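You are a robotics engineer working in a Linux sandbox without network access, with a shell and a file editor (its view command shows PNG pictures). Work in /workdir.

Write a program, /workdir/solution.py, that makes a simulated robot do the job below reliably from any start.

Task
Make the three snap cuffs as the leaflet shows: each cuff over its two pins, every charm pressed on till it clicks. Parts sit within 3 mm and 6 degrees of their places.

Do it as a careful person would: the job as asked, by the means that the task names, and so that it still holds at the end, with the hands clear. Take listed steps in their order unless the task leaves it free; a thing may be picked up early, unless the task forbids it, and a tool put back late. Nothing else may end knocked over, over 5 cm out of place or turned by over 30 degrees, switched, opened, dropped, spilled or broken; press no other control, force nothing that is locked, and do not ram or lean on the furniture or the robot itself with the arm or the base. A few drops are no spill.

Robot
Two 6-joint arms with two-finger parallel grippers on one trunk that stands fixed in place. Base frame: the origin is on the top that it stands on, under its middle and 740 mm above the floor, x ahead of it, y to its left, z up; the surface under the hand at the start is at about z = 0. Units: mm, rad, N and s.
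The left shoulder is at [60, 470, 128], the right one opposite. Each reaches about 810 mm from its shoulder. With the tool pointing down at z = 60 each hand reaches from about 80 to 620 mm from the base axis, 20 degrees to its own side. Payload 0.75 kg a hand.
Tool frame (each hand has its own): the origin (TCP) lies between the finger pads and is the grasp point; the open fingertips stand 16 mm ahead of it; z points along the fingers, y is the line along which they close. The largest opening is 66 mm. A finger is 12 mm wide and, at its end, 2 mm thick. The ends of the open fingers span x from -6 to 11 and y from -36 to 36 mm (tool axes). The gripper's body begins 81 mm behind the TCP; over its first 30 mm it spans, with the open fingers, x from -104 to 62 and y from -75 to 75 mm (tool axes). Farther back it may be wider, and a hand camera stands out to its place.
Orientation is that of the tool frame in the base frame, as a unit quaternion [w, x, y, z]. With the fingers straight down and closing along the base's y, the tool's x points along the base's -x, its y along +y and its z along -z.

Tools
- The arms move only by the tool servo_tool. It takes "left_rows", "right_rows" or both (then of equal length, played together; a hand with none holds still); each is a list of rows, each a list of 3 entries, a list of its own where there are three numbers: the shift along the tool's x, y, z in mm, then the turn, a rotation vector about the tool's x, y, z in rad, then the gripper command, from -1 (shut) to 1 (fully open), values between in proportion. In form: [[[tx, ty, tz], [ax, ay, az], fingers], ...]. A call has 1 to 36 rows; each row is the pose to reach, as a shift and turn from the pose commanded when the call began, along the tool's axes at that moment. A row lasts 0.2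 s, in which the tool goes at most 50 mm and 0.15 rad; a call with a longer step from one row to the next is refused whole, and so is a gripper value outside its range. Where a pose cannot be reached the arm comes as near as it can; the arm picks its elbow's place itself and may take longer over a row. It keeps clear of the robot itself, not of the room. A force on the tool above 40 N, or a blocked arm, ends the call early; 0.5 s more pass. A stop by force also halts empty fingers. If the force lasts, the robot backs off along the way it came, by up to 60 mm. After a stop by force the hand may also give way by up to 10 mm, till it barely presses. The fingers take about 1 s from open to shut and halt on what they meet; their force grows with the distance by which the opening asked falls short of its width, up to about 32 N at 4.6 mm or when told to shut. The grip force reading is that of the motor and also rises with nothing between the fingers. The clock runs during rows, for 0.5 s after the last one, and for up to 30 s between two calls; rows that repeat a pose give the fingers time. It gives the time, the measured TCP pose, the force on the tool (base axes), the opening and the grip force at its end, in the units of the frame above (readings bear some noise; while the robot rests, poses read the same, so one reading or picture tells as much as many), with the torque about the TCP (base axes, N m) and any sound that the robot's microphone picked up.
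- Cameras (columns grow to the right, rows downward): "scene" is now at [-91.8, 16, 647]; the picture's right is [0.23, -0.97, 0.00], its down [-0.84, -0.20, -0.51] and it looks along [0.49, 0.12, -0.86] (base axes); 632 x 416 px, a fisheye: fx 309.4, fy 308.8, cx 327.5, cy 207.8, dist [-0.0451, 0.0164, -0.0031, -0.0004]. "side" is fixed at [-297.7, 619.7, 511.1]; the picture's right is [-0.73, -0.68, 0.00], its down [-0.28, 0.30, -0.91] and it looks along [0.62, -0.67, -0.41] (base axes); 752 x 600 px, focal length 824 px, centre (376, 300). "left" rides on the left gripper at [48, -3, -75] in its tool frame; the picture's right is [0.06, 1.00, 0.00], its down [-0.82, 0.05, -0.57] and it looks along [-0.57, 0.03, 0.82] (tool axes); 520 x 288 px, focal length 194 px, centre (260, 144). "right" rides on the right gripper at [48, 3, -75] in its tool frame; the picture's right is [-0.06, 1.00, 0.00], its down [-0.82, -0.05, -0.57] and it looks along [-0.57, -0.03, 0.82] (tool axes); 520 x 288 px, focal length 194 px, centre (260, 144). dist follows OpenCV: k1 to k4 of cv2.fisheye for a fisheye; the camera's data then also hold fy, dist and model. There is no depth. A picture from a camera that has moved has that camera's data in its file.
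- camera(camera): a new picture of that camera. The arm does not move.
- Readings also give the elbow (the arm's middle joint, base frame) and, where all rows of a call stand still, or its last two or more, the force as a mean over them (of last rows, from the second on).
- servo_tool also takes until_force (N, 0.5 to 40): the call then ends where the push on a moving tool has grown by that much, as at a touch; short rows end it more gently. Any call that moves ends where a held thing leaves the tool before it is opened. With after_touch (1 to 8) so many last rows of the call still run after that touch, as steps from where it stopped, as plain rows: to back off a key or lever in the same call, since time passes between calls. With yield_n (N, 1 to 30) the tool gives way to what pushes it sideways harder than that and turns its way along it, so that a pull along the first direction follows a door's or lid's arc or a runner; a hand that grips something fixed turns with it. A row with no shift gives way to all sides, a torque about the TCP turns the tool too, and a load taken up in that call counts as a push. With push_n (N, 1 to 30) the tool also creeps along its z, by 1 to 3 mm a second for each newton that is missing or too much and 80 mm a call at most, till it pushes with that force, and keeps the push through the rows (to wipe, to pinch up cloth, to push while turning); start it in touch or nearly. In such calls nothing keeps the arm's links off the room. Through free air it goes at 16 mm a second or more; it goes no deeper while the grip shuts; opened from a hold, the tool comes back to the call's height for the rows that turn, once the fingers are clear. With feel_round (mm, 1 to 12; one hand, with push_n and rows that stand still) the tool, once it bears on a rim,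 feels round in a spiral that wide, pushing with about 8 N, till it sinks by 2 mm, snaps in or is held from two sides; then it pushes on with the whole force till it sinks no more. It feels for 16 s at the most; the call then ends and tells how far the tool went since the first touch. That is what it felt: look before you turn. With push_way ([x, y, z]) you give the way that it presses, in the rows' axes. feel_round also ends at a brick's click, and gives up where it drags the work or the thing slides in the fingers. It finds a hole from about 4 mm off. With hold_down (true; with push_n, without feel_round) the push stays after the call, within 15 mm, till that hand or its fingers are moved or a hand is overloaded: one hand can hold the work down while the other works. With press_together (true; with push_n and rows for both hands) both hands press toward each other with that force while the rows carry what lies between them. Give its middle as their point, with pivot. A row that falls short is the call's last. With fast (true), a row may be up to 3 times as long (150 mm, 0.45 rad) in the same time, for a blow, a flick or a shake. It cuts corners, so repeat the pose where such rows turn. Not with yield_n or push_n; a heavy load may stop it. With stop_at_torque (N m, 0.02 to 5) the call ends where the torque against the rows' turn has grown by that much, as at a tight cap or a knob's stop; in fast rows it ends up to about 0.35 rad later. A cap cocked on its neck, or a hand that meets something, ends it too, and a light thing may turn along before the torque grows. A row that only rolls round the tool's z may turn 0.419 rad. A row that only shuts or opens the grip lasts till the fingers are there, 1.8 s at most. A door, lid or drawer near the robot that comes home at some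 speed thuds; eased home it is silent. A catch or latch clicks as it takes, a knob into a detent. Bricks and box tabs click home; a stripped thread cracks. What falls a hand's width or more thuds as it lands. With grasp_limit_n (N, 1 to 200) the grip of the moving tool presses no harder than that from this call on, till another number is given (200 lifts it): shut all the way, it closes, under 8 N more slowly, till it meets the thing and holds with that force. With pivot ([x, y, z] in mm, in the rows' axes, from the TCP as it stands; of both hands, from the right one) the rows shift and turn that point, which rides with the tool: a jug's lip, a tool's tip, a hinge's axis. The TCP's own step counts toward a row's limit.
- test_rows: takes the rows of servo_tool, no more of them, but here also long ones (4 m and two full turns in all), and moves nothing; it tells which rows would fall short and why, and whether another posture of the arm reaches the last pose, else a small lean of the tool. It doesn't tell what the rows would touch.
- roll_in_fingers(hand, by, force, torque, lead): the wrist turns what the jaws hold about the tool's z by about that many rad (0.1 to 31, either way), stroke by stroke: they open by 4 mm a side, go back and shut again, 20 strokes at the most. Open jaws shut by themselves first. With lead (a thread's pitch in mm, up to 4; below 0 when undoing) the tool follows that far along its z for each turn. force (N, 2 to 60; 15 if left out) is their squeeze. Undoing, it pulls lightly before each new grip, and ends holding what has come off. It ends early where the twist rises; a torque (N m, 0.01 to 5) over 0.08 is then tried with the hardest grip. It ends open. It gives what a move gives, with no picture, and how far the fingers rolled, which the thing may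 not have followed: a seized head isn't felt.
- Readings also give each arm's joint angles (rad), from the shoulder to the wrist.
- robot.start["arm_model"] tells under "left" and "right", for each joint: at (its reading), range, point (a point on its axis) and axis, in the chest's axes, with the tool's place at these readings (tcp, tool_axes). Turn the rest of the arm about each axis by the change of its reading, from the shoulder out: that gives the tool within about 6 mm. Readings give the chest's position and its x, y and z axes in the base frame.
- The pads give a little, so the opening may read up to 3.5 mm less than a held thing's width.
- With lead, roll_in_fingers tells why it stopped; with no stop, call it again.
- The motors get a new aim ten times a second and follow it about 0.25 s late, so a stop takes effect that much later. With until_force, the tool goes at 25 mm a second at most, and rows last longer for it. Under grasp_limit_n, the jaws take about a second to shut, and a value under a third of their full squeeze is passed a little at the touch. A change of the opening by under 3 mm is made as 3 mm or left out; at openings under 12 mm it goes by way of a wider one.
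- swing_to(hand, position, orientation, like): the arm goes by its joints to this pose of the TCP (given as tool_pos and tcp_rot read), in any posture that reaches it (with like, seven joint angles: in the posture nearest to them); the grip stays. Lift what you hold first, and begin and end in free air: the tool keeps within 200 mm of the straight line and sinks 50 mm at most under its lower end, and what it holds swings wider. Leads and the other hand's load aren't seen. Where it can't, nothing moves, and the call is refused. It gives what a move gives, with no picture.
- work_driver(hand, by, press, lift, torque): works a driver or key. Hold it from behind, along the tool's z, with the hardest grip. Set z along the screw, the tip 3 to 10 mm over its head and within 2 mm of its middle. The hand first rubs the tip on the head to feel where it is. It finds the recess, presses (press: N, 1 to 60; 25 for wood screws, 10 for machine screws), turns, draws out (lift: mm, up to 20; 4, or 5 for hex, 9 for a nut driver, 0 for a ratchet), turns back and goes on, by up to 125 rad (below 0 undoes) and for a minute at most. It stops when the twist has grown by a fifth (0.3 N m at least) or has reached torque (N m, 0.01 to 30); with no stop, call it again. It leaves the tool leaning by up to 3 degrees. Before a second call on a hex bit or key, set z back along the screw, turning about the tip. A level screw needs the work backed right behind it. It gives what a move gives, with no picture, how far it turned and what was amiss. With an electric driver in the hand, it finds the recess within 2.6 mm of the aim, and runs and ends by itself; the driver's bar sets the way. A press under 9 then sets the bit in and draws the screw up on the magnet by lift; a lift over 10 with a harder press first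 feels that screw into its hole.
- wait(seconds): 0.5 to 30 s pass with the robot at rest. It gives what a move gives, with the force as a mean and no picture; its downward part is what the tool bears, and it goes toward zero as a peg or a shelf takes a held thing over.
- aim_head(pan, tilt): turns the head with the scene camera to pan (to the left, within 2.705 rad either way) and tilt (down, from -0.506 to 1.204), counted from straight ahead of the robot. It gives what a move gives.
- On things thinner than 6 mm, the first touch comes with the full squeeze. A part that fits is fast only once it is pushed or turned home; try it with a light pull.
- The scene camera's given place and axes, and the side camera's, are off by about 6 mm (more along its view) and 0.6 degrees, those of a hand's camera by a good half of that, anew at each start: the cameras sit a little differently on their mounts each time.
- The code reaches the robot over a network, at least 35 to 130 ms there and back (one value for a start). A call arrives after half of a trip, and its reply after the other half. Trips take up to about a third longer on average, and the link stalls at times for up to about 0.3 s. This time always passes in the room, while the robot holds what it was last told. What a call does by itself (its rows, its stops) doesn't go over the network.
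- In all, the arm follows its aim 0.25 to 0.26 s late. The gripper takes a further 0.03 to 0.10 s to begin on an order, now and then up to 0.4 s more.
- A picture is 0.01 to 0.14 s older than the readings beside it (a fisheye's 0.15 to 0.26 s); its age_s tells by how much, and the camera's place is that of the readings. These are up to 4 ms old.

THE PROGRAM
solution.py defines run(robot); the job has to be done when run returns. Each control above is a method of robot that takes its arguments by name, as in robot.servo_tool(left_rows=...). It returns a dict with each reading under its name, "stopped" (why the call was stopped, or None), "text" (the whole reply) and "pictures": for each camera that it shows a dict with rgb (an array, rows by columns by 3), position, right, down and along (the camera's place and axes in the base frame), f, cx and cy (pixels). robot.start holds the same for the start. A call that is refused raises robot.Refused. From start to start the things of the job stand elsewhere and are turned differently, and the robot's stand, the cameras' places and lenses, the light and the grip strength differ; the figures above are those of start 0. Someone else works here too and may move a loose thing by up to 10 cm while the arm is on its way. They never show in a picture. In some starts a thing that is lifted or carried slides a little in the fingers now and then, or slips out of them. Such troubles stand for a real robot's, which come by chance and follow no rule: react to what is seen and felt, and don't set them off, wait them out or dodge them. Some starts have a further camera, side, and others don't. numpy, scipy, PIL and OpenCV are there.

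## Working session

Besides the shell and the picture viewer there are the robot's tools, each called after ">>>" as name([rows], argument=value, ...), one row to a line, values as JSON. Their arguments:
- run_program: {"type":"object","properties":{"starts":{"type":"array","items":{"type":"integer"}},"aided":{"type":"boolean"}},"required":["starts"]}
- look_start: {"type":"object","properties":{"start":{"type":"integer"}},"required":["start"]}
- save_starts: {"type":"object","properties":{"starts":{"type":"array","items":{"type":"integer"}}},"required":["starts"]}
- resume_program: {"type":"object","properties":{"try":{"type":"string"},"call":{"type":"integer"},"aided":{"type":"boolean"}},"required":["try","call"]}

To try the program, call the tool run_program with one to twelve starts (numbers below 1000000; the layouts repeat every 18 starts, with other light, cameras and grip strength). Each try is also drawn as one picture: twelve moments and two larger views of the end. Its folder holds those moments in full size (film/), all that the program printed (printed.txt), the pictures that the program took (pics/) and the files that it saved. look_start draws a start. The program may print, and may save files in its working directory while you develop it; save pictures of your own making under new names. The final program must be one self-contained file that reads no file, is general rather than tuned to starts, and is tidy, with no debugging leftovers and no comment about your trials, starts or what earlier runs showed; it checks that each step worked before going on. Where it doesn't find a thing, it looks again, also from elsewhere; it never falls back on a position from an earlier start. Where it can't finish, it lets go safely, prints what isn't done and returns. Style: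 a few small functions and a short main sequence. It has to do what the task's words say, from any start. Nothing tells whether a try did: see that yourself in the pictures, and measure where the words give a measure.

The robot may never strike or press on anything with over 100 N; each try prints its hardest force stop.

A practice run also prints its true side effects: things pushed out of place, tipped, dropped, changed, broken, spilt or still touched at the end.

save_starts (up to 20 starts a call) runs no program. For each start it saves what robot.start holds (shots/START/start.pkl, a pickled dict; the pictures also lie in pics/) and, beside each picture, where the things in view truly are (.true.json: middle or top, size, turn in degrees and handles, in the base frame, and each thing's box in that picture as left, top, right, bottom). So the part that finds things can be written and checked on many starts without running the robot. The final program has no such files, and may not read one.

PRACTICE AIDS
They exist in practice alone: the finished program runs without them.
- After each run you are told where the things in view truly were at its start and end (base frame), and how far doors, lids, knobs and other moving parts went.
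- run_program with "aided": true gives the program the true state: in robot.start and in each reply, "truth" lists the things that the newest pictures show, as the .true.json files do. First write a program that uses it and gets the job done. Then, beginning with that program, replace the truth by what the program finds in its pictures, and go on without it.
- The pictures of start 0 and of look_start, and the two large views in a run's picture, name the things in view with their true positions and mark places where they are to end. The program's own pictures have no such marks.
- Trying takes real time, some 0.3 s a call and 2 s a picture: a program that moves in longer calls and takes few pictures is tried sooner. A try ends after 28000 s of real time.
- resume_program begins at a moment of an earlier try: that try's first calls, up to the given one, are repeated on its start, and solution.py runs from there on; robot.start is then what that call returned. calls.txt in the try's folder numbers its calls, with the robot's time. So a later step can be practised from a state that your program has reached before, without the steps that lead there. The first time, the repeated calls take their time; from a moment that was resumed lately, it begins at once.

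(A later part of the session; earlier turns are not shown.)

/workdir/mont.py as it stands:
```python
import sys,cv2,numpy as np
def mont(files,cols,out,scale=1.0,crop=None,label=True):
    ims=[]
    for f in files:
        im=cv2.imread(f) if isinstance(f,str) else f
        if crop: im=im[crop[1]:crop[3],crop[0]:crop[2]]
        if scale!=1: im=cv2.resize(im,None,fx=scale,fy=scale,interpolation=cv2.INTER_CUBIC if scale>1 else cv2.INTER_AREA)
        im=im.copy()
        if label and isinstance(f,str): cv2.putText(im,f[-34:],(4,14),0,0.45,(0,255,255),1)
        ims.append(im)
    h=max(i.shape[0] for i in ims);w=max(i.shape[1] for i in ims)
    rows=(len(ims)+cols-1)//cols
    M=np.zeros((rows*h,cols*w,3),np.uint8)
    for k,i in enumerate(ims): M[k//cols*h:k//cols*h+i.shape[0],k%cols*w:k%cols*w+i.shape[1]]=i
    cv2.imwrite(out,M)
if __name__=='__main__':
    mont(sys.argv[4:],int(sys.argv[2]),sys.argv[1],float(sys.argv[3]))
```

>>> run_program(starts=[0], aided=true)

```text
start 0: the program ran to its end; ended at 35 s after 29 calls; force stops 0; side effects: none; picture: runs/002_start0/film.png
truly, at the start (base frame, mm): brown leather cuff middle [356.0, 185.0, 20.0], turned 19.0 degrees; black leather cuff middle [328.0, 265.0, 20.0], turned 19.0 degrees; beige leather cuff middle [342.0, 225.0, 20.0], turned 19.0 degrees; teal snap charm middle [324.0, 4.0, 19.0], turned 10.0 degrees; yellow snap charm middle [164.0, -53.0, 7.0], turned -123.0 degrees; teal snap charm middle [438.0, -206.0, 7.0], turned -95.0 degrees; red snap charm middle [348.0, -277.0, 15.0], turned -75.0 degrees; white snap charm middle [299.0, -130.0, 13.0], turned -133.0 degrees; white snap charm middle [157.0, -115.0, 7.0], turned 87.0 degrees; red snap charm middle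 [183.0, 37.0, 7.0], turned -165.0 degrees; purple snap charm middle [281.0, 15.0, 19.0], turned 57.0 degrees; green snap charm middle [458.0, -375.0, 7.0], turned 90.0 degrees; purple snap charm middle [321.0, -405.0, 7.0], turned -180.0 degrees; charm board middle [279.0, -251.0, 7.0], turned -96.0 degrees; cuff leaflet middle [576.0, 95.0, 133.0], turned -89.0 degrees; cuff rest middle [342.0, 225.0, 8.0], turned -71.0 degrees
truly, at the end (base frame, mm): brown leather cuff middle [356.0, 185.0, 20.0], turned 19.0 degrees; black leather cuff middle [328.0, 265.0, 20.0], turned 19.0 degrees; beige leather cuff middle [342.0, 225.0, 20.0], turned 19.0 degrees; teal snap charm middle [324.0, 4.0, 19.0], turned 10.0 degrees; yellow snap charm middle [164.0, -53.0, 7.0], turned -123.0 degrees; teal snap charm middle [438.0, -206.0, 7.0], turned -95.0 degrees; red snap charm middle [348.0, -277.0, 15.0], turned -75.0 degrees; white snap charm middle [299.0, -130.0, 13.0], turned -133.0 degrees; white snap charm middle [157.0, -115.0, 7.0], turned 87.0 degrees; red snap charm middle [183.0, 37.0, 7.0], turned -165.0 degrees; purple snap charm middle [281.0, 15.0, 19.0], turned 57.0 degrees; green snap charm middle [458.0, -375.0, 7.0], turned 90.0 degrees; purple snap charm middle [321.0, -405.0, 7.0], turned -180.0 degrees; red letter bead middle [291.0, 502.0, 15.0], turned -90.0 degrees; purple letter bead middle [253.0, 464.0, 15.0], turned -90.0 degrees; blue letter bead middle [291.0, 426.0, 15.0], turned -90.0 degrees
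.003]
right_force: [0.2, -0.1, 0.3]
right_ft_torque: [0.01, 0.0, 0.02]
right_width: 66.0
right_grip_force: 0.0
right_joint angles: [0.698, 0.086, 0.0, 1.492, 0.0, 1.574, 0.696]
right_elbow: [124.9, -415.0, 422.0]
left joints allow a turn about the tool's z of: [3.316, -2.793]
chest position: [-0.0, 0.1, 128.0]
chest axes: [[1.0, 0.0, 0.0], [0.0, 1.0, 0.0], [0.0, 0.0, 1.0]]
head pan, tilt: [0.23, 1.04]
dict_keys(['stopped', 'text', 'clock', 'left_tool_pos', 'left_tcp_rot', 'left_force', 'left_ft_torque', 'left_width', 'left_grip_force', 'left_joint angles', 'left_elbow', 'right_tool_pos', 'right_tcp_rot', 'right_force', 'right_ft_torque', 'right_width', 'right_grip_force', 'right_joint angles', 'right_elbow', "left joints allow a turn about the tool's z of", 'chest position', 'chest axes', 'head pan, tilt', 'truth', 'pictures'])
right go [ 300. -400.  250.] err [ 3.3  1.1 -2.3] [ 0.11  0.34 -0.11] F [11.0, 3.9, 3.2] w 66.0 None [] t 4.8 1.3
left go [528.74 224.19 230.  ] err [-1.84  3.11  1.6 ] [-0.61  0.05 -0.05] F [-14.2, 9.4, -7.0] w 66.0 None [] t 10.0 1.7
left go [531.01  94.21 230.  ] err [-2.31 41.29  1.8 ] [-0.35  0.05 -0.24] F [-6.5, 5.3, -2.5] w 66.0 None [] t 11.3 0.9
left go [533.28 -35.77 230.  ] err [ -4.68 170.77   1.9 ] [-0.36 -0.06 -0.13] F [-5.9, 4.3, -2.1] w 66.0 None [] t 12.2 0.6
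left go [478.75 223.32 130.  ] err [ -4.75 167.98  -9.8 ] [-0.39  1.31 -0.01] F [12.4, -3.6, 0.5] w 66.0 None [] t 15.2 2.4
left go [481.01  93.34 130.  ] err [ -6.51 170.66   0.6 ] [-0.61 -0.07 -0.05] F [-9.8, 6.4, -2.6] w 66.0 None [] t 16.9 1.1
left go [483.28 -36.64 130.  ] err [ -4.68 170.14   1.8 ] [-0.49 -0.06 -0.03] F [-11.3, 10.9, -3.3] w 66.0 None [] t 18.6 1.2
left go [300. 400. 250.] err [ -5.  169.7  -9.5] [-1.83  0.34  0.  ] F [-0.5, -0.4, -6.9] w 66.0 None [] t 22.2 2.5
left go [342. 225. 120.] err [ -5.9 168.6  -0.7] [-0.83 -0.41 -0.02] F [-9.6, 1.7, -1.7] w 66.0 None [] t 24.4 2.1
left go [342. 225.  70.] err [ -3.8 167.4  -4.8] [-0.92  0.92  0.  ] F [10.4, -2.5, -1.2] w 66.0 None [] t 26.1 1.2
left go [342. 225. 170.] err [ -6.2 168.9  -9.2] [-0.92  1.15 -0.23] F [1.6, -0.3, -6.0] w 66.0 None [] t 27.6 1.6
left go [300.   0. 130.] err [ -4.3 171.4   1.9] [-0.72 -0.63 -0.05] F [-9.4, 8.5, -2.2] w 66.0 None [] t 29.7 2.8
left go [300.  50.  60.] err [ -3.7 168.8  -6. ] [0.34 0.8  0.  ] F [7.8, -7.5, -2.1] w 66.0 None [] t 31.4 1.6
left go [300. 400. 250.] err [ -8.1 169.3  -5.8] [-1.26 -0.46  0.11] F [-6.2, -3.9, -6.2] w 66.0 None [] t 34.6 2.3
```

```bash
cd /workdir; ls runs/002_start0 runs/002_start0/*/ | head -100; cat runs/002_start0/calls.txt | head -20; head -c 2500 runs/002_start0/printed.txt; cd runs/002_start0; python3 ../../mont.py ../../v/a.png 2 1.8 leaf{0,1,2,3,4,5}.png
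```

```text
runs/002_start0:
calls.txt
cuff0.pkl
cuff0.png
cuff1.pkl
cuff1.png
film
film.png
jig0.pkl
jig0.png
jig1.pkl
jig1.png
leaf0.pkl
leaf0.png
leaf1.pkl
leaf1.png
leaf2.pkl
leaf2.png
leaf3.pkl
leaf3.png
leaf4.pkl
leaf4.png
leaf5.pkl
leaf5.png
pics
printed.txt
s0.pkl
s0.png
s1.pkl
s1.png
solution.py

runs/002_start0/film/:
00_0s.png
01_6s.png
02_6s.png
03_6s.png
04_7s.png
05_15s.png
06_15s.png
07_22s.png
08_28s.png
09_35s.png
10_35s.png
11_35s.png

runs/002_start0/pics/:
000_left.json
000_left.png
000_right.json
000_right.png
000_scene.json
000_scene.png
000_side.json
000_side.png
005_scene.json
005_scene.png
007_scene.json
007_scene.png
009_left.json
009_left.png
011_left.json
011_left.png
013_left.json
013_left.png
016_left.json
016_left.png
018_left.json
018_left.png
020_left.json
020_left.png
024_left.json
024_left.png
026_left.json
026_left.png
030_left.json
030_left.png
032_left.json
032_left.png
1 2.8 s servo_tool
2 4.8 s servo_tool
3 6.0 s aim_head
4 6.1 s camera
5 7.4 s aim_head
6 7.4 s camera
7 10.0 s servo_tool
8 10.1 s camera
9 11.3 s servo_tool
10 11.4 s camera
11 12.2 s servo_tool
12 12.2 s camera
13 15.2 s servo_tool
14 15.3 s camera
15 16.9 s servo_tool
16 17.0 s camera
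17 18.6 s servo_tool
18 18.6 s camera
19 22.2 s servo_tool
20 24.4 s servo_tool
[('brown leather cuff', [356.0, 185.0, 20.0]), ('black leather cuff', [328.0, 265.0, 20.0]), ('beige leather cuff', [342.0, 225.0, 20.0]), ('teal snap charm', [324.0, 4.0, 19.0]), ('yellow snap charm', [164.0, -53.0, 7.0]), ('teal snap charm', [438.0, -206.0, 7.0]), ('red snap charm', [348.0, -277.0, 15.0]), ('white snap charm', [299.0, -130.0, 13.0]), ('white snap charm', [157.0, -115.0, 7.0]), ('red snap charm', [183.0, 37.0, 7.0]), ('purple snap charm', [281.0, 15.0, 19.0]), ('green snap charm', [458.0, -375.0, 7.0]), ('purple snap charm', [321.0, -405.0, 7.0]), ('charm board', [279.0, -251.0, 7.0]), ('cuff leaflet', [576.0, 95.0, 133.0]), ('cuff rest', [342.0, 225.0, 8.0])]
left go [300. 400. 250.] err [ 2.4 -0.9 -2.2] [-0.46  0.23  0.11] F [9.0, -3.4, 3.4] w 66.0 None [] t 2.8 1.7
clock: 2.8
left_tool_pos: [302.4, 399.1, 247.8]
left_tcp_rot: [-0.002, -0.001, 1.0, -0.004]
left_force: [9.0, -3.4, 3.4]
left_ft_torque: [-0.04, -0.27, 0.02]
left_width: 66.0
left_grip_force: 0.0
left_joint angles: [0.278, -0.349, 0.0, 1.862, 0.01, 1.628, 0.279]
left_elbow: [14.9, 483.0, 430.0]
right_tool_pos: [353.5, -223.7, 219.6]
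right_tcp_rot: [-0.004, -0.001, 1.0, -0.003]
right_force: [0.2, -0.1, 0.3]
right_ft_torque: [0.01, 0.0, 0.02]
right_width: 66.0
right_grip_force: 0.0
right_joint angles: [0.698, 0.086, 0.0, 1.492, 0.0, 1.574, 0.696]
right_elbow: [124.9, -415.0, 422.0]
left joints allow a turn about the tool's z of: [3.316, -2.793]
chest position: [-0.0, 0.1, 128.0]
chest axes: [[1.0, 0.0, 0.0], [0.0, 1.0, 0.0], [0.0, 0.0, 1.0]]
head pan, tilt: [0.23, 1.04]
dict_keys(['stopped', 'text', 'clock', 'left_tool_pos', 'left_tcp_rot', 'left_force', 'left_ft_torque', 'left_width', 'left_grip_force', 'left_joint angles', 'left_elbow', 'right_tool_pos', 'right_tcp_rot', 'right_force', 'right_ft_torque', 'right_width', 'right_grip_force', 'right_joint angles', 'right_elbow', "left joints allow a turn about the tool's z of", 'chest position', 'chest axes', 'head pan, tilt', 'truth', 'pictures'])
right go [ 300. -400.  250.] err [ 3.3  1.1 -2.3] [ 0.11  0.34 -0.11] F [11.0, 3.9, 3.2] w 66.0 None [] t 4.8 1.3
left go [528.74 224.19 230.  ] err [-1.84  3.11  1.6 ] [-0.61  0.05 -0.05] F [-14.2, 9.4, -7.0] w 66.0 None [] t 10.0 1.7
left go [531.01  94.21 230.  ] err [-2.31 41.29  1.8 ] [-0.35  0.05 -0.24] F [-6.5, 5.3, -2.5] w 66.0 None [] t 11.3 0.9
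left go [533.28 -35.77 230.  ] err [ -4.68 170.77   1.9 ] [-0.36 -0.06 -0.13] F [-5.9, 4.3, -2.1] w 66.0 None [] t 12.2 0.6
left go 
```

View /workdir/v/a.png

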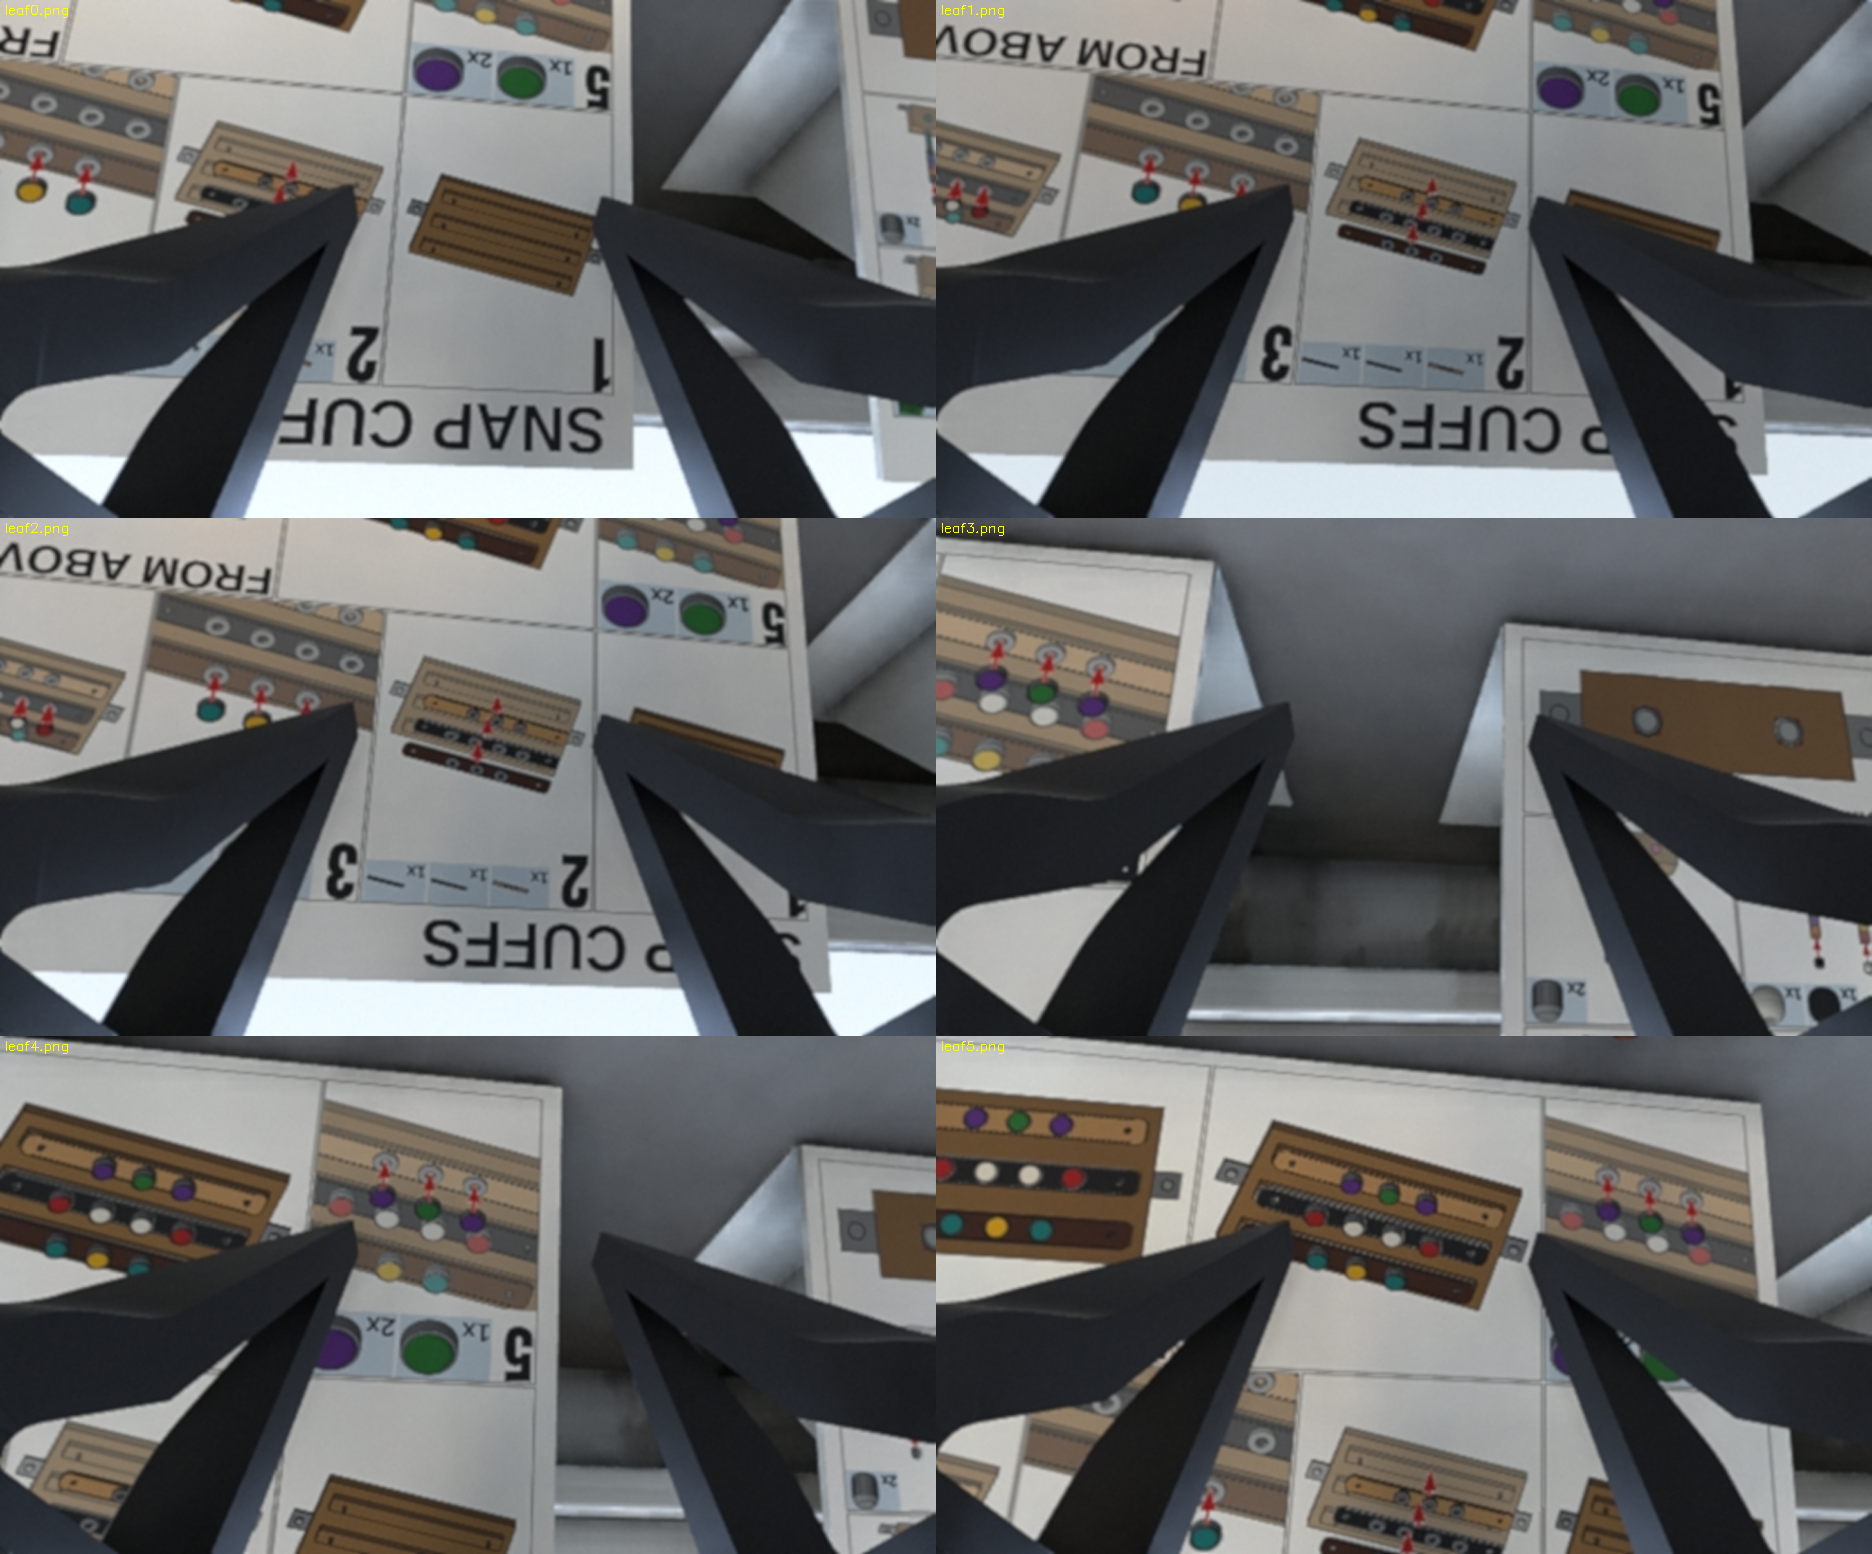

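```bash
cd /workdir; cat > lib0.py <<'E'
import numpy as np, cv2, pickle, time
from scipy.spatial.transform import Rotation as Rot
np.set_printoptions(precision=2, suppress=True, linewidth=200)
DOWN=np.array([[-1.,0,0],[0,1,0],[0,0,-1]])
def rot(v): return Rot.from_rotvec(v).as_matrix()
def rz(a): return rot([0,0,a])
def ry(a): return rot([0,a,0])
def rx(a): return rot([a,0,0])
def qm(q): return Rot.from_quat([q[1],q[2],q[3],q[0]]).as_matrix()
def rv(R): return Rot.from_matrix(R).as_rotvec()
J6=[0,1,3,4,5,6]
class Kin:
    def __init__(s,start,side):
        m=start['arm_model'][side]
        s.q0=np.array(m['at'])[J6];s.rng=np.array(m['range'])[J6]
        c=np.array([0,0,128.])
        s.pt=np.array(m['point'])[J6]+c;s.ax=np.array(m['axis'])[J6];s.ax/=np.linalg.norm(s.ax,axis=1)[:,None]
        s.tcp=np.array(m['tcp'])+c;s.R0=Rot.from_matrix(np.array(m['tool_axes']).T).as_matrix()
    def fk(s,q):
        R=np.eye(3);t=np.zeros(3);A=[];P=[]
        for a,p,d in zip(s.ax,s.pt,q-s.q0):
            A.append(R@a);P.append(R@p+t)
            Rj=rot(a*d);t=t+R@(p-Rj@p);R=R@Rj
        p=R@s.tcp+t
        J=np.vstack([np.cross(A,p-np.array(P)).T,np.array(A).T])
        return p,R@s.R0,J
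    def ik(s,p,R,q):
        q=np.array(q,float)
        for _ in range(60):
            p1,R1,J=s.fk(q);e=np.r_[p-p1,rv(R@R1.T)]
            if np.linalg.norm(e[:3])<0.01 and np.linalg.norm(e[3:])<1e-4: return q
            W=np.r_[1,1,1,200,200,200]
            Jw=J*W[:,None];d=np.linalg.solve(Jw.T@Jw+np.eye(6)*4,Jw.T@(e*W))
            q+=d*min(1,0.4/np.abs(d).max())
        return None
LOG=[]
class Arm:
    def __init__(s,robot,side):
        s.robot=robot;s.side=side;s.r=robot.start;s.k=Kin(robot.start,side)
        s.cp,s.cR=s.pose();s.g=1.0
    def pose(s): return np.array(s.r[s.side+'_tool_pos']),qm(s.r[s.side+'_tcp_rot'])
    def q(s): return np.array(s.r[s.side+'_joint angles'])[J6]
    def go(s,p=None,R=None,g=None,step=35,hold=1,**k):
        p=s.cp if p is None else np.array(p,float);R=s.cR if R is None else R
        if g is not None:s.g=g
        qc=s.k.ik(p,R,s.q())
        if qc is None or (qc<s.k.rng[:,0]).any() or (qc>s.k.rng[:,1]).any():
            print('unreachable',p,qc);return None
        d=s.cR.T@(p-s.cp);w=rv(s.cR.T@R)
        n=int(max(1,np.ceil(np.linalg.norm(d)/step),np.ceil(np.linalg.norm(w)/0.13)))
        rows=[[list(d*min(i+1,n)/n),list(w*min(i+1,n)/n),s.g] for i in range(n+hold)]
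        t=time.time()
        s.r=s.robot.servo_tool(**{s.side+'_rows':rows},**k)
        s.cp,s.cR=p,R
        mp,mR=s.pose();qm_=s.k.ik(mp,mR,s.q())
        print(s.side[0],p,'err',mp-p,'dq',np.round((s.q()-qc)*1000).astype(int),'F',s.r[s.side+'_force'],'w',s.r[s.side+'_width'],s.r['stopped'] or '','t',s.r['clock'])
        LOG.append(dict(side=s.side,p=p,R=R,qc=qc,r={a:b for a,b in s.r.items() if a!='pictures'}))
        return s.r
def snap(robot,cam,name):
    r=robot.camera(camera=cam)
    pickle.dump(r,open(f'{name}.pkl','wb'))
    cv2.imwrite(f'{name}.png',r['pictures'][cam]['rgb'][...,::-1])
    return r
E
python3 - <<'E'
from lib0 import *
d=pickle.load(open('shots/0/start.pkl','rb'))
r=pickle.load(open('runs/002_start0/jig1.pkl','rb'))
for side in ('left','right'):
    k=Kin(d,side);q=np.array(r[side+'_joint angles'])[J6]
    p,R,J=k.fk(q);print(p,r[side+'_tool_pos'],np.degrees(rv(R@qm(r[side+'_tcp_rot']).T)))
    print(np.linalg.norm(np.diff(np.vstack([k.pt,k.tcp]),axis=0),axis=1))
print(r['text'])
E
cat lib0.py > solution.py; cat >> solution.py <<'E'
def run(robot):
    L=Arm(robot,'left');R=Arm(robot,'right')
    T={t['name']:t for t in robot.start['truth']}
    R.go([300,-400,200],DOWN)
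    c=np.array(T['beige leather cuff']['centre'],float)
    L.go(c+[0,0,100],ry(0.5)@DOWN);snap(robot,'left','cuff0')
    L.go(c+[0,0,40],ry(0.0)@DOWN);snap(robot,'left','cuff1')
    L.go(c+[-80,-30,30],rz(0.3)@ry(0.0)@DOWN);snap(robot,'left','cuff2')
    L.go(c+[0,-60,35],rz(1.57)@ry(-0.4)@DOWN);snap(robot,'left','cuff3')
    L.go(c+[0,0,150],DOWN)
    L.go([260,20,100],ry(0.5)@DOWN);snap(robot,'left','jig0')
    L.go([260,60,50],ry(0.0)@DOWN);snap(robot,'left','jig1')
    L.go([300,100,45],rz(-1.57)@ry(-0.3)@DOWN);snap(robot,'left','jig2')
    L.go([300,300,200],DOWN)
    c=np.array([164,-53,7.])
    R.go(c+[0,0,100],DOWN);snap(robot,'right','ch0')
    R.go(c+[0,0,30],DOWN);snap(robot,'right','ch1')
    R.go(c+[0,0,30],rz(1.2)@ry(-0.7)@DOWN);snap(robot,'right','ch2')
    R.go(c+[0,0,100],DOWN)
    c=np.array([348,-277,15.])
    R.go(c+[0,0,100],DOWN)
    R.go(c+[0,0,30],DOWN);snap(robot,'right','ch3')
    R.go([299,-140,50],rz(1.2)@ry(-0.4)@DOWN);snap(robot,'right','ch4')
    R.go([299,-140,150],DOWN)
    pickle.dump(LOG,open('log.pkl','wb'))
E
```

```text
Traceback (most recent call last):
  File "<stdin>", line 5, in <module>
KeyError: 'left_joint angles'
```

>>> run_program(starts=[0], aided=true)

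```text
start 0: the program ran to its end; ended at 43 s after 30 calls; force stops 0; side effects: none; picture: runs/003_start0/film.png
truly, at the start (base frame, mm): brown leather cuff middle [356.0, 185.0, 20.0], turned 19.0 degrees; black leather cuff middle [328.0, 265.0, 20.0], turned 19.0 degrees; beige leather cuff middle [342.0, 225.0, 20.0], turned 19.0 degrees; teal snap charm middle [324.0, 4.0, 19.0], turned 10.0 degrees; yellow snap charm middle [164.0, -53.0, 7.0], turned -123.0 degrees; teal snap charm middle [438.0, -206.0, 7.0], turned -95.0 degrees; red snap charm middle [348.0, -277.0, 15.0], turned -75.0 degrees; white snap charm middle [299.0, -130.0, 13.0], turned -133.0 degrees; white snap charm middle [157.0, -115.0, 7.0], turned 87.0 degrees; red snap charm middle [183.0, 37.0, 7.0], turned -165.0 degrees; purple snap charm middle [281.0, 15.0, 19.0], turned 57.0 degrees; green snap charm middle [458.0, -375.0, 7.0], turned 90.0 degrees; purple snap charm middle [321.0, -405.0, 7.0], turned -180.0 degrees; charm board middle [279.0, -251.0, 7.0], turned -96.0 degrees; cuff leaflet middle [576.0, 95.0, 133.0], turned -89.0 degrees; cuff rest middle [342.0, 225.0, 8.0], turned -71.0 degrees
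truly, at the end (base frame, mm): brown leather cuff middle [356.0, 185.0, 20.0], turned 19.0 degrees; black leather cuff middle [328.0, 265.0, 20.0], turned 19.0 degrees; beige leather cuff middle [342.0, 225.0, 20.0], turned 19.0 degrees; teal snap charm middle [324.0, 4.0, 19.0], turned 10.0 degrees; yellow snap charm middle [164.0, -53.0, 7.0], turned -123.0 degrees; teal snap charm middle [438.0, -206.0, 7.0], turned -95.0 degrees; red snap charm middle [348.0, -277.0, 15.0], turned -75.0 degrees; white snap charm middle [299.0, -130.0, 13.0], turned -133.0 degrees; white snap charm middle [157.0, -115.0, 7.0], turned 87.0 degrees; red snap charm middle [183.0, 37.0, 7.0], turned -165.0 degrees; purple snap charm middle [281.0, 15.0, 19.0], turned 57.0 degrees; green snap charm middle [458.0, -375.0, 7.0], turned 90.0 degrees; purple snap charm middle [321.0, -405.0, 7.0], turned -180.0 degrees; charm board middle [279.0, -251.0, 7.0], turned -96.0 degrees; white round bead middle [291.0, 388.0, 15.0], turned 90.0 degrees; orange letter bead middle [329.0, 388.0, 15.0], turned -90.0 degrees
r [ 300. -400.  200.] err [ 0.4  1.  -1.7] dq [-1 11 -4  5  7  0] F [9.5, 3.9, 4.7] w 66.0  t 2.0
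l [342. 225. 120.] err [ 0.8 -1.4 -4.5] dq [ 1 13 -2  5 -6 -4] F [3.1, -3.9, -1.4] w 66.0  t 4.0
l [342. 225.  60.] err [ 0.7 -0.5 -5.3] dq [-3 20 -8  8  3 -4] F [9.1, -8.4, -1.8] w 66.0  t 5.7
l [262. 195.  50.] err [ 0.6 -0.5 -3.8] dq [ 0 18 -9 -1  3  0] F [7.2, -8.7, -1.9] w 66.0  t 7.1
l [342. 165.  55.] err [-1.1 -1.1  3.3] dq [  3 -13   7   0  -7  -3] F [-8.1, 10.1, -0.8] w 66.0  t 10.2
l [342. 225. 170.] err [-0.8 -0.1 -7.6] dq [  1  11  12   3 -12   0] F [1.1, -1.6, -4.3] w 66.0  t 13.7
l [260.  20. 100.] err [0.9 1.4 4.3] dq [ -1 -11   4  -5   0  -4] F [-9.9, 15.6, -2.3] w 66.0  t 15.9
l [260.  60.  50.] err [ 0.5  1.1 -8.9] dq [-2 24 -9 -1  7 -4] F [7.2, -13.4, -1.8] w 66.0  t 17.6
l [300. 100.  45.] err [-0.7 -0.1 -7. ] dq [ 1 18 -4  1  1  4] F [6.9, -8.2, -3.6] w 66.0  t 21.2
l [300. 300. 200.] err [-1.6  0.2 -5.7] dq [-2  5 16  9 -9 -6] F [-0.2, -0.9, -6.6] w 66.0  t 24.7
r [164. -53. 107.] err [ 1.4 -2.7  0.8] dq [ -1 -10  12  -8  -4   1] F [-2.7, -14.1, -3.1] w 66.0  t 27.7
r [164. -53.  37.] err [2.6 2.1 5. ] dq [ -1  -6 -12 -10   8   3] F [1.1, 2.2, 5.5] w 66.0  t 28.9
r [164. -53.  37.] err [ 3.2 -0.8 -4.6] dq [ -43  226 -545 1283  897 -165] F [3.1, 9.8, 1.2] w 66.0  t 30.0
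r [164. -53. 107.] err [ 42.4   1.6 -13.5] dq [-315  292 -288  517  393  738] F [-9.1, -13.5, -0.8] w 66.0  t 33.0
r [ 348. -277.  115.] err [-228.1  -33.    62.8] dq [ 148 -354  296  410  572 1242] F [7.9, 8.7, 0.0] w 66.0  t 35.6
r [ 348. -277.   45.] err [-271.8  -37.    79. ] dq [ 276 -495  399  461  584 1265] F [8.5, 6.5, 0.9] w 66.0  t 36.8
r [ 299. -140.   50.] err [-141.6  -74.1   15.6] dq [ 160 -161  106   12  561 1341] F [-2.2, -6.0, 1.9] w 66.0  t 39.7
r [ 299. -140.  150.] err [-80.7 -70.5  -6.7] dq [-183  -27  201  409  333  872] F [-9.7, -7.5, -3.2] w 66.0  t 42.6
```

```bash
cd /workdir; python3 - <<'E'
from lib0 import *
L=pickle.load(open('runs/003_start0/log.pkl','rb'))
print(L[12]['r']['text'][:600]); print(L[12]['qc'])
print(pickle.load(open('runs/003_start0/jig1.pkl','rb'))['text'])
E
cd runs/003_start0; python3 ../../mont.py ../../v/a.png 2 1.8 cuff{0,1,2,3}.png jig{0,1,2}.png ch1.png
```

```text
clock: 30.0
left_tool_pos: [298.8, 300.3, 195.9]
left_tcp_rot: [-0.004, 0.001, 1.0, -0.002]
left_force: [1.5, -2.3, -3.8]
left_ft_torque: [-0.17, -0.15, 0.01]
left_width: 66.0
left_grip_force: 0.0
left_joint angles: [0.613, -0.206, 0.0, 1.904, 0.009, 1.45, 0.609]
left_elbow: [56.9, 472.0, 434.0]
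right_tool_pos: [167.2, -53.8, 32.4]
right_tcp_rot: [0.021, -0.032, 0.999, 0.006]
right_force: [3.1, 9.8, 1.2]
right_ft_torque: [-0.35, 0.15, -0.11]
right_width: 66.0
right_grip_force: 0.1
right_joint angles: [1.337, 0.38, 0.0, 1.723, -0.042, 1.016, 1.295]
right_elbow: [99.0, -307.9, 384.0]
right hand 
[ 1.38  0.15  2.27 -1.32  0.12  1.46]
taken
```

View /workdir/v/a.png

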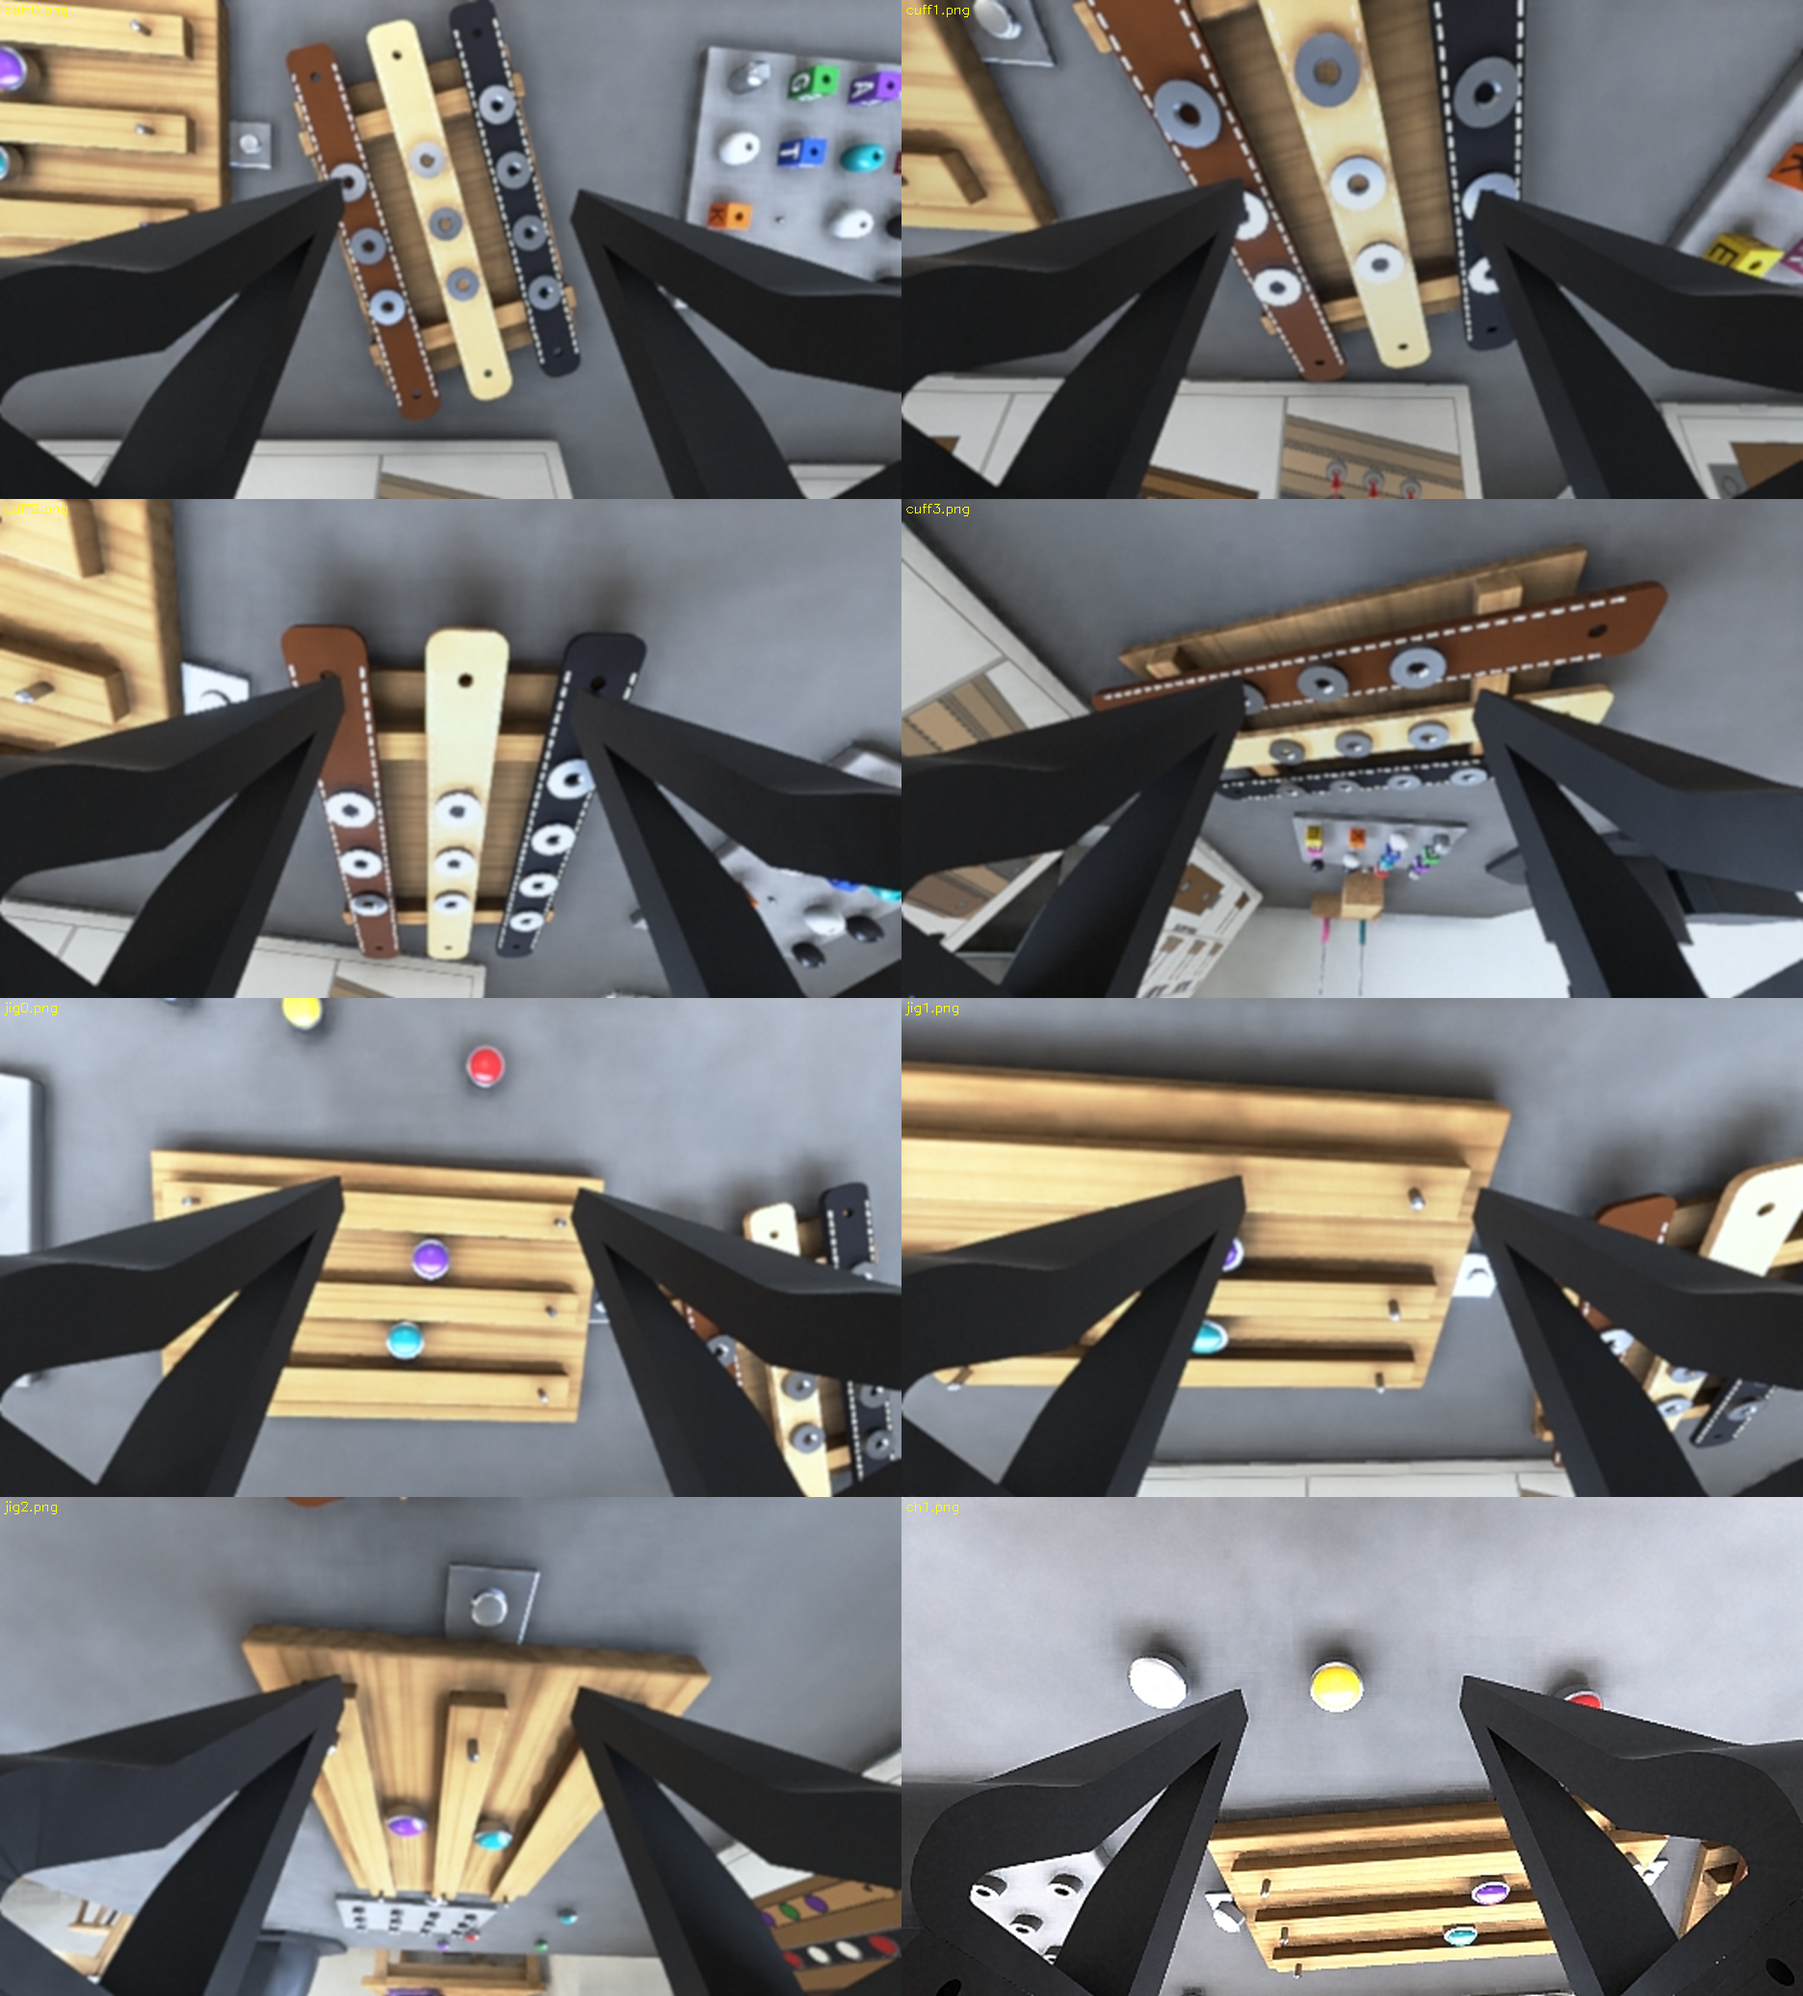

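```bash
cd /workdir; python3 - <<'E'
from lib0 import *
L=pickle.load(open('runs/003_start0/log.pkl','rb'))
for i in (12,13,14): print(L[i]['r']['text'][440:]); print([k for k in L[i]['r']][18:])
r=pickle.load(open('runs/003_start0/jig1.pkl','rb'));print(r.keys())
d=pickle.load(open('shots/0/start.pkl','rb'))
for l in L[:12]:
    r=l['r'];side=l['side']
    k=Kin(d,side);q=np.array(r[side+'_joint angles'])[J6]
    p,R,J=k.fk(q);print(p-r[side+'_tool_pos'],np.degrees(rv(R@qm(r[side+'_tcp_rot']).T)))
print(np.linalg.norm(np.diff(np.vstack([k.pt,k.tcp]),axis=0),axis=1))
E
```

```text
0.11]
right_width: 66.0
right_grip_force: 0.1
right_joint angles: [1.337, 0.38, 0.0, 1.723, -0.042, 1.016, 1.295]
right_elbow: [99.0, -307.9, 384.0]
right hand out of reach, approached as far as the arm can: row 2 (row 2: the arm would meet the robot's body; short by 0.0 mm and 0.157 rad)
right joints allow a turn about the tool's z of: [1.745, -1.396]
chest position: [-0.0, 0.1, 128.0]
chest axes: [[1.0, 0.0, 0.0], [0.0, 1.0, 0.0], [0.0, 0.0, 1.0]]
head pan, tilt: [0.23, 1.04]
['right_elbow', 'right hand out of reach, approached as far as the arm can', "right joints allow a turn about the tool's z of", 'chest position', 'chest axes', 'head pan, tilt', 'truth']
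34, -0.11]
right_width: 66.0
right_grip_force: 0.1
right_joint angles: [1.011, 0.586, 0.0, 1.297, 0.518, 1.655, 2.063]
right_elbow: [175.0, -287.1, 344.9]
right joints allow a turn about the tool's z of: [0.873, -5.061]
chest position: [-0.0, 0.1, 128.0]
chest axes: [[1.0, 0.0, 0.0], [0.0, 1.0, 0.0], [0.0, 0.0, 1.0]]
head pan, tilt: [0.23, 1.04]
['right_elbow', "right joints allow a turn about the tool's z of", 'chest position', 'chest axes', 'head pan, tilt', 'truth']
, -0.2]
right_width: 66.0
right_grip_force: 0.0
right_joint angles: [0.738, -0.325, 0.0, 2.218, 0.41, 1.763, 1.831]
right_elbow: [31.0, -496.0, 431.0]
right joints allow a turn about the tool's z of: [1.222, -4.887]
chest position: [-0.0, 0.1, 128.0]
chest axes: [[1.0, 0.0, 0.0], [0.0, 1.0, 0.0], [0.0, 0.0, 1.0]]
head pan, tilt: [0.23, 1.04]
['right_elbow', "right joints allow a turn about the tool's z of", 'chest position', 'chest axes', 'head pan, tilt', 'truth']
dict_keys(['stopped', 'text', 'taken', 'truth', 'pictures'])
[-0.34 -0.15  0.15] [-0.07  0.03  0.04]
[-0.11 -0.55  0.1 ] [-0.03 -0.09  0.02]
[-0.22 -0.33 -0.08] [ 0.01 -0.   -0.04]
[ 0.19 -0.37 -0.11] [-0.05 -0.06  0.04]
[ 0.11  0.25 -0.02] [ 0.08 -0.   -0.01]
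[-0.03 -0.29 -0.25] [ 0.11  0.03 -0.04]
[ 0.01  0.01 -0.35] [ 0.02 -0.05 -0.01]
[ 0.17 -0.37  0.35] [0.   0.06 0.1 ]
[-0.18 -0.13  0.32] [-0.13 -0.05  0.  ]
[-0.44 -0.12 -0.31] [-0.01  0.03  0.05]
[-0.08 -0.06  0.26] [0.06 0.01 0.02]
[0.25 0.24 0.83] [ 0.08 -0.16  0.03]
[ 48.   305.9  200.03 100.01 104.71  95.01]
```

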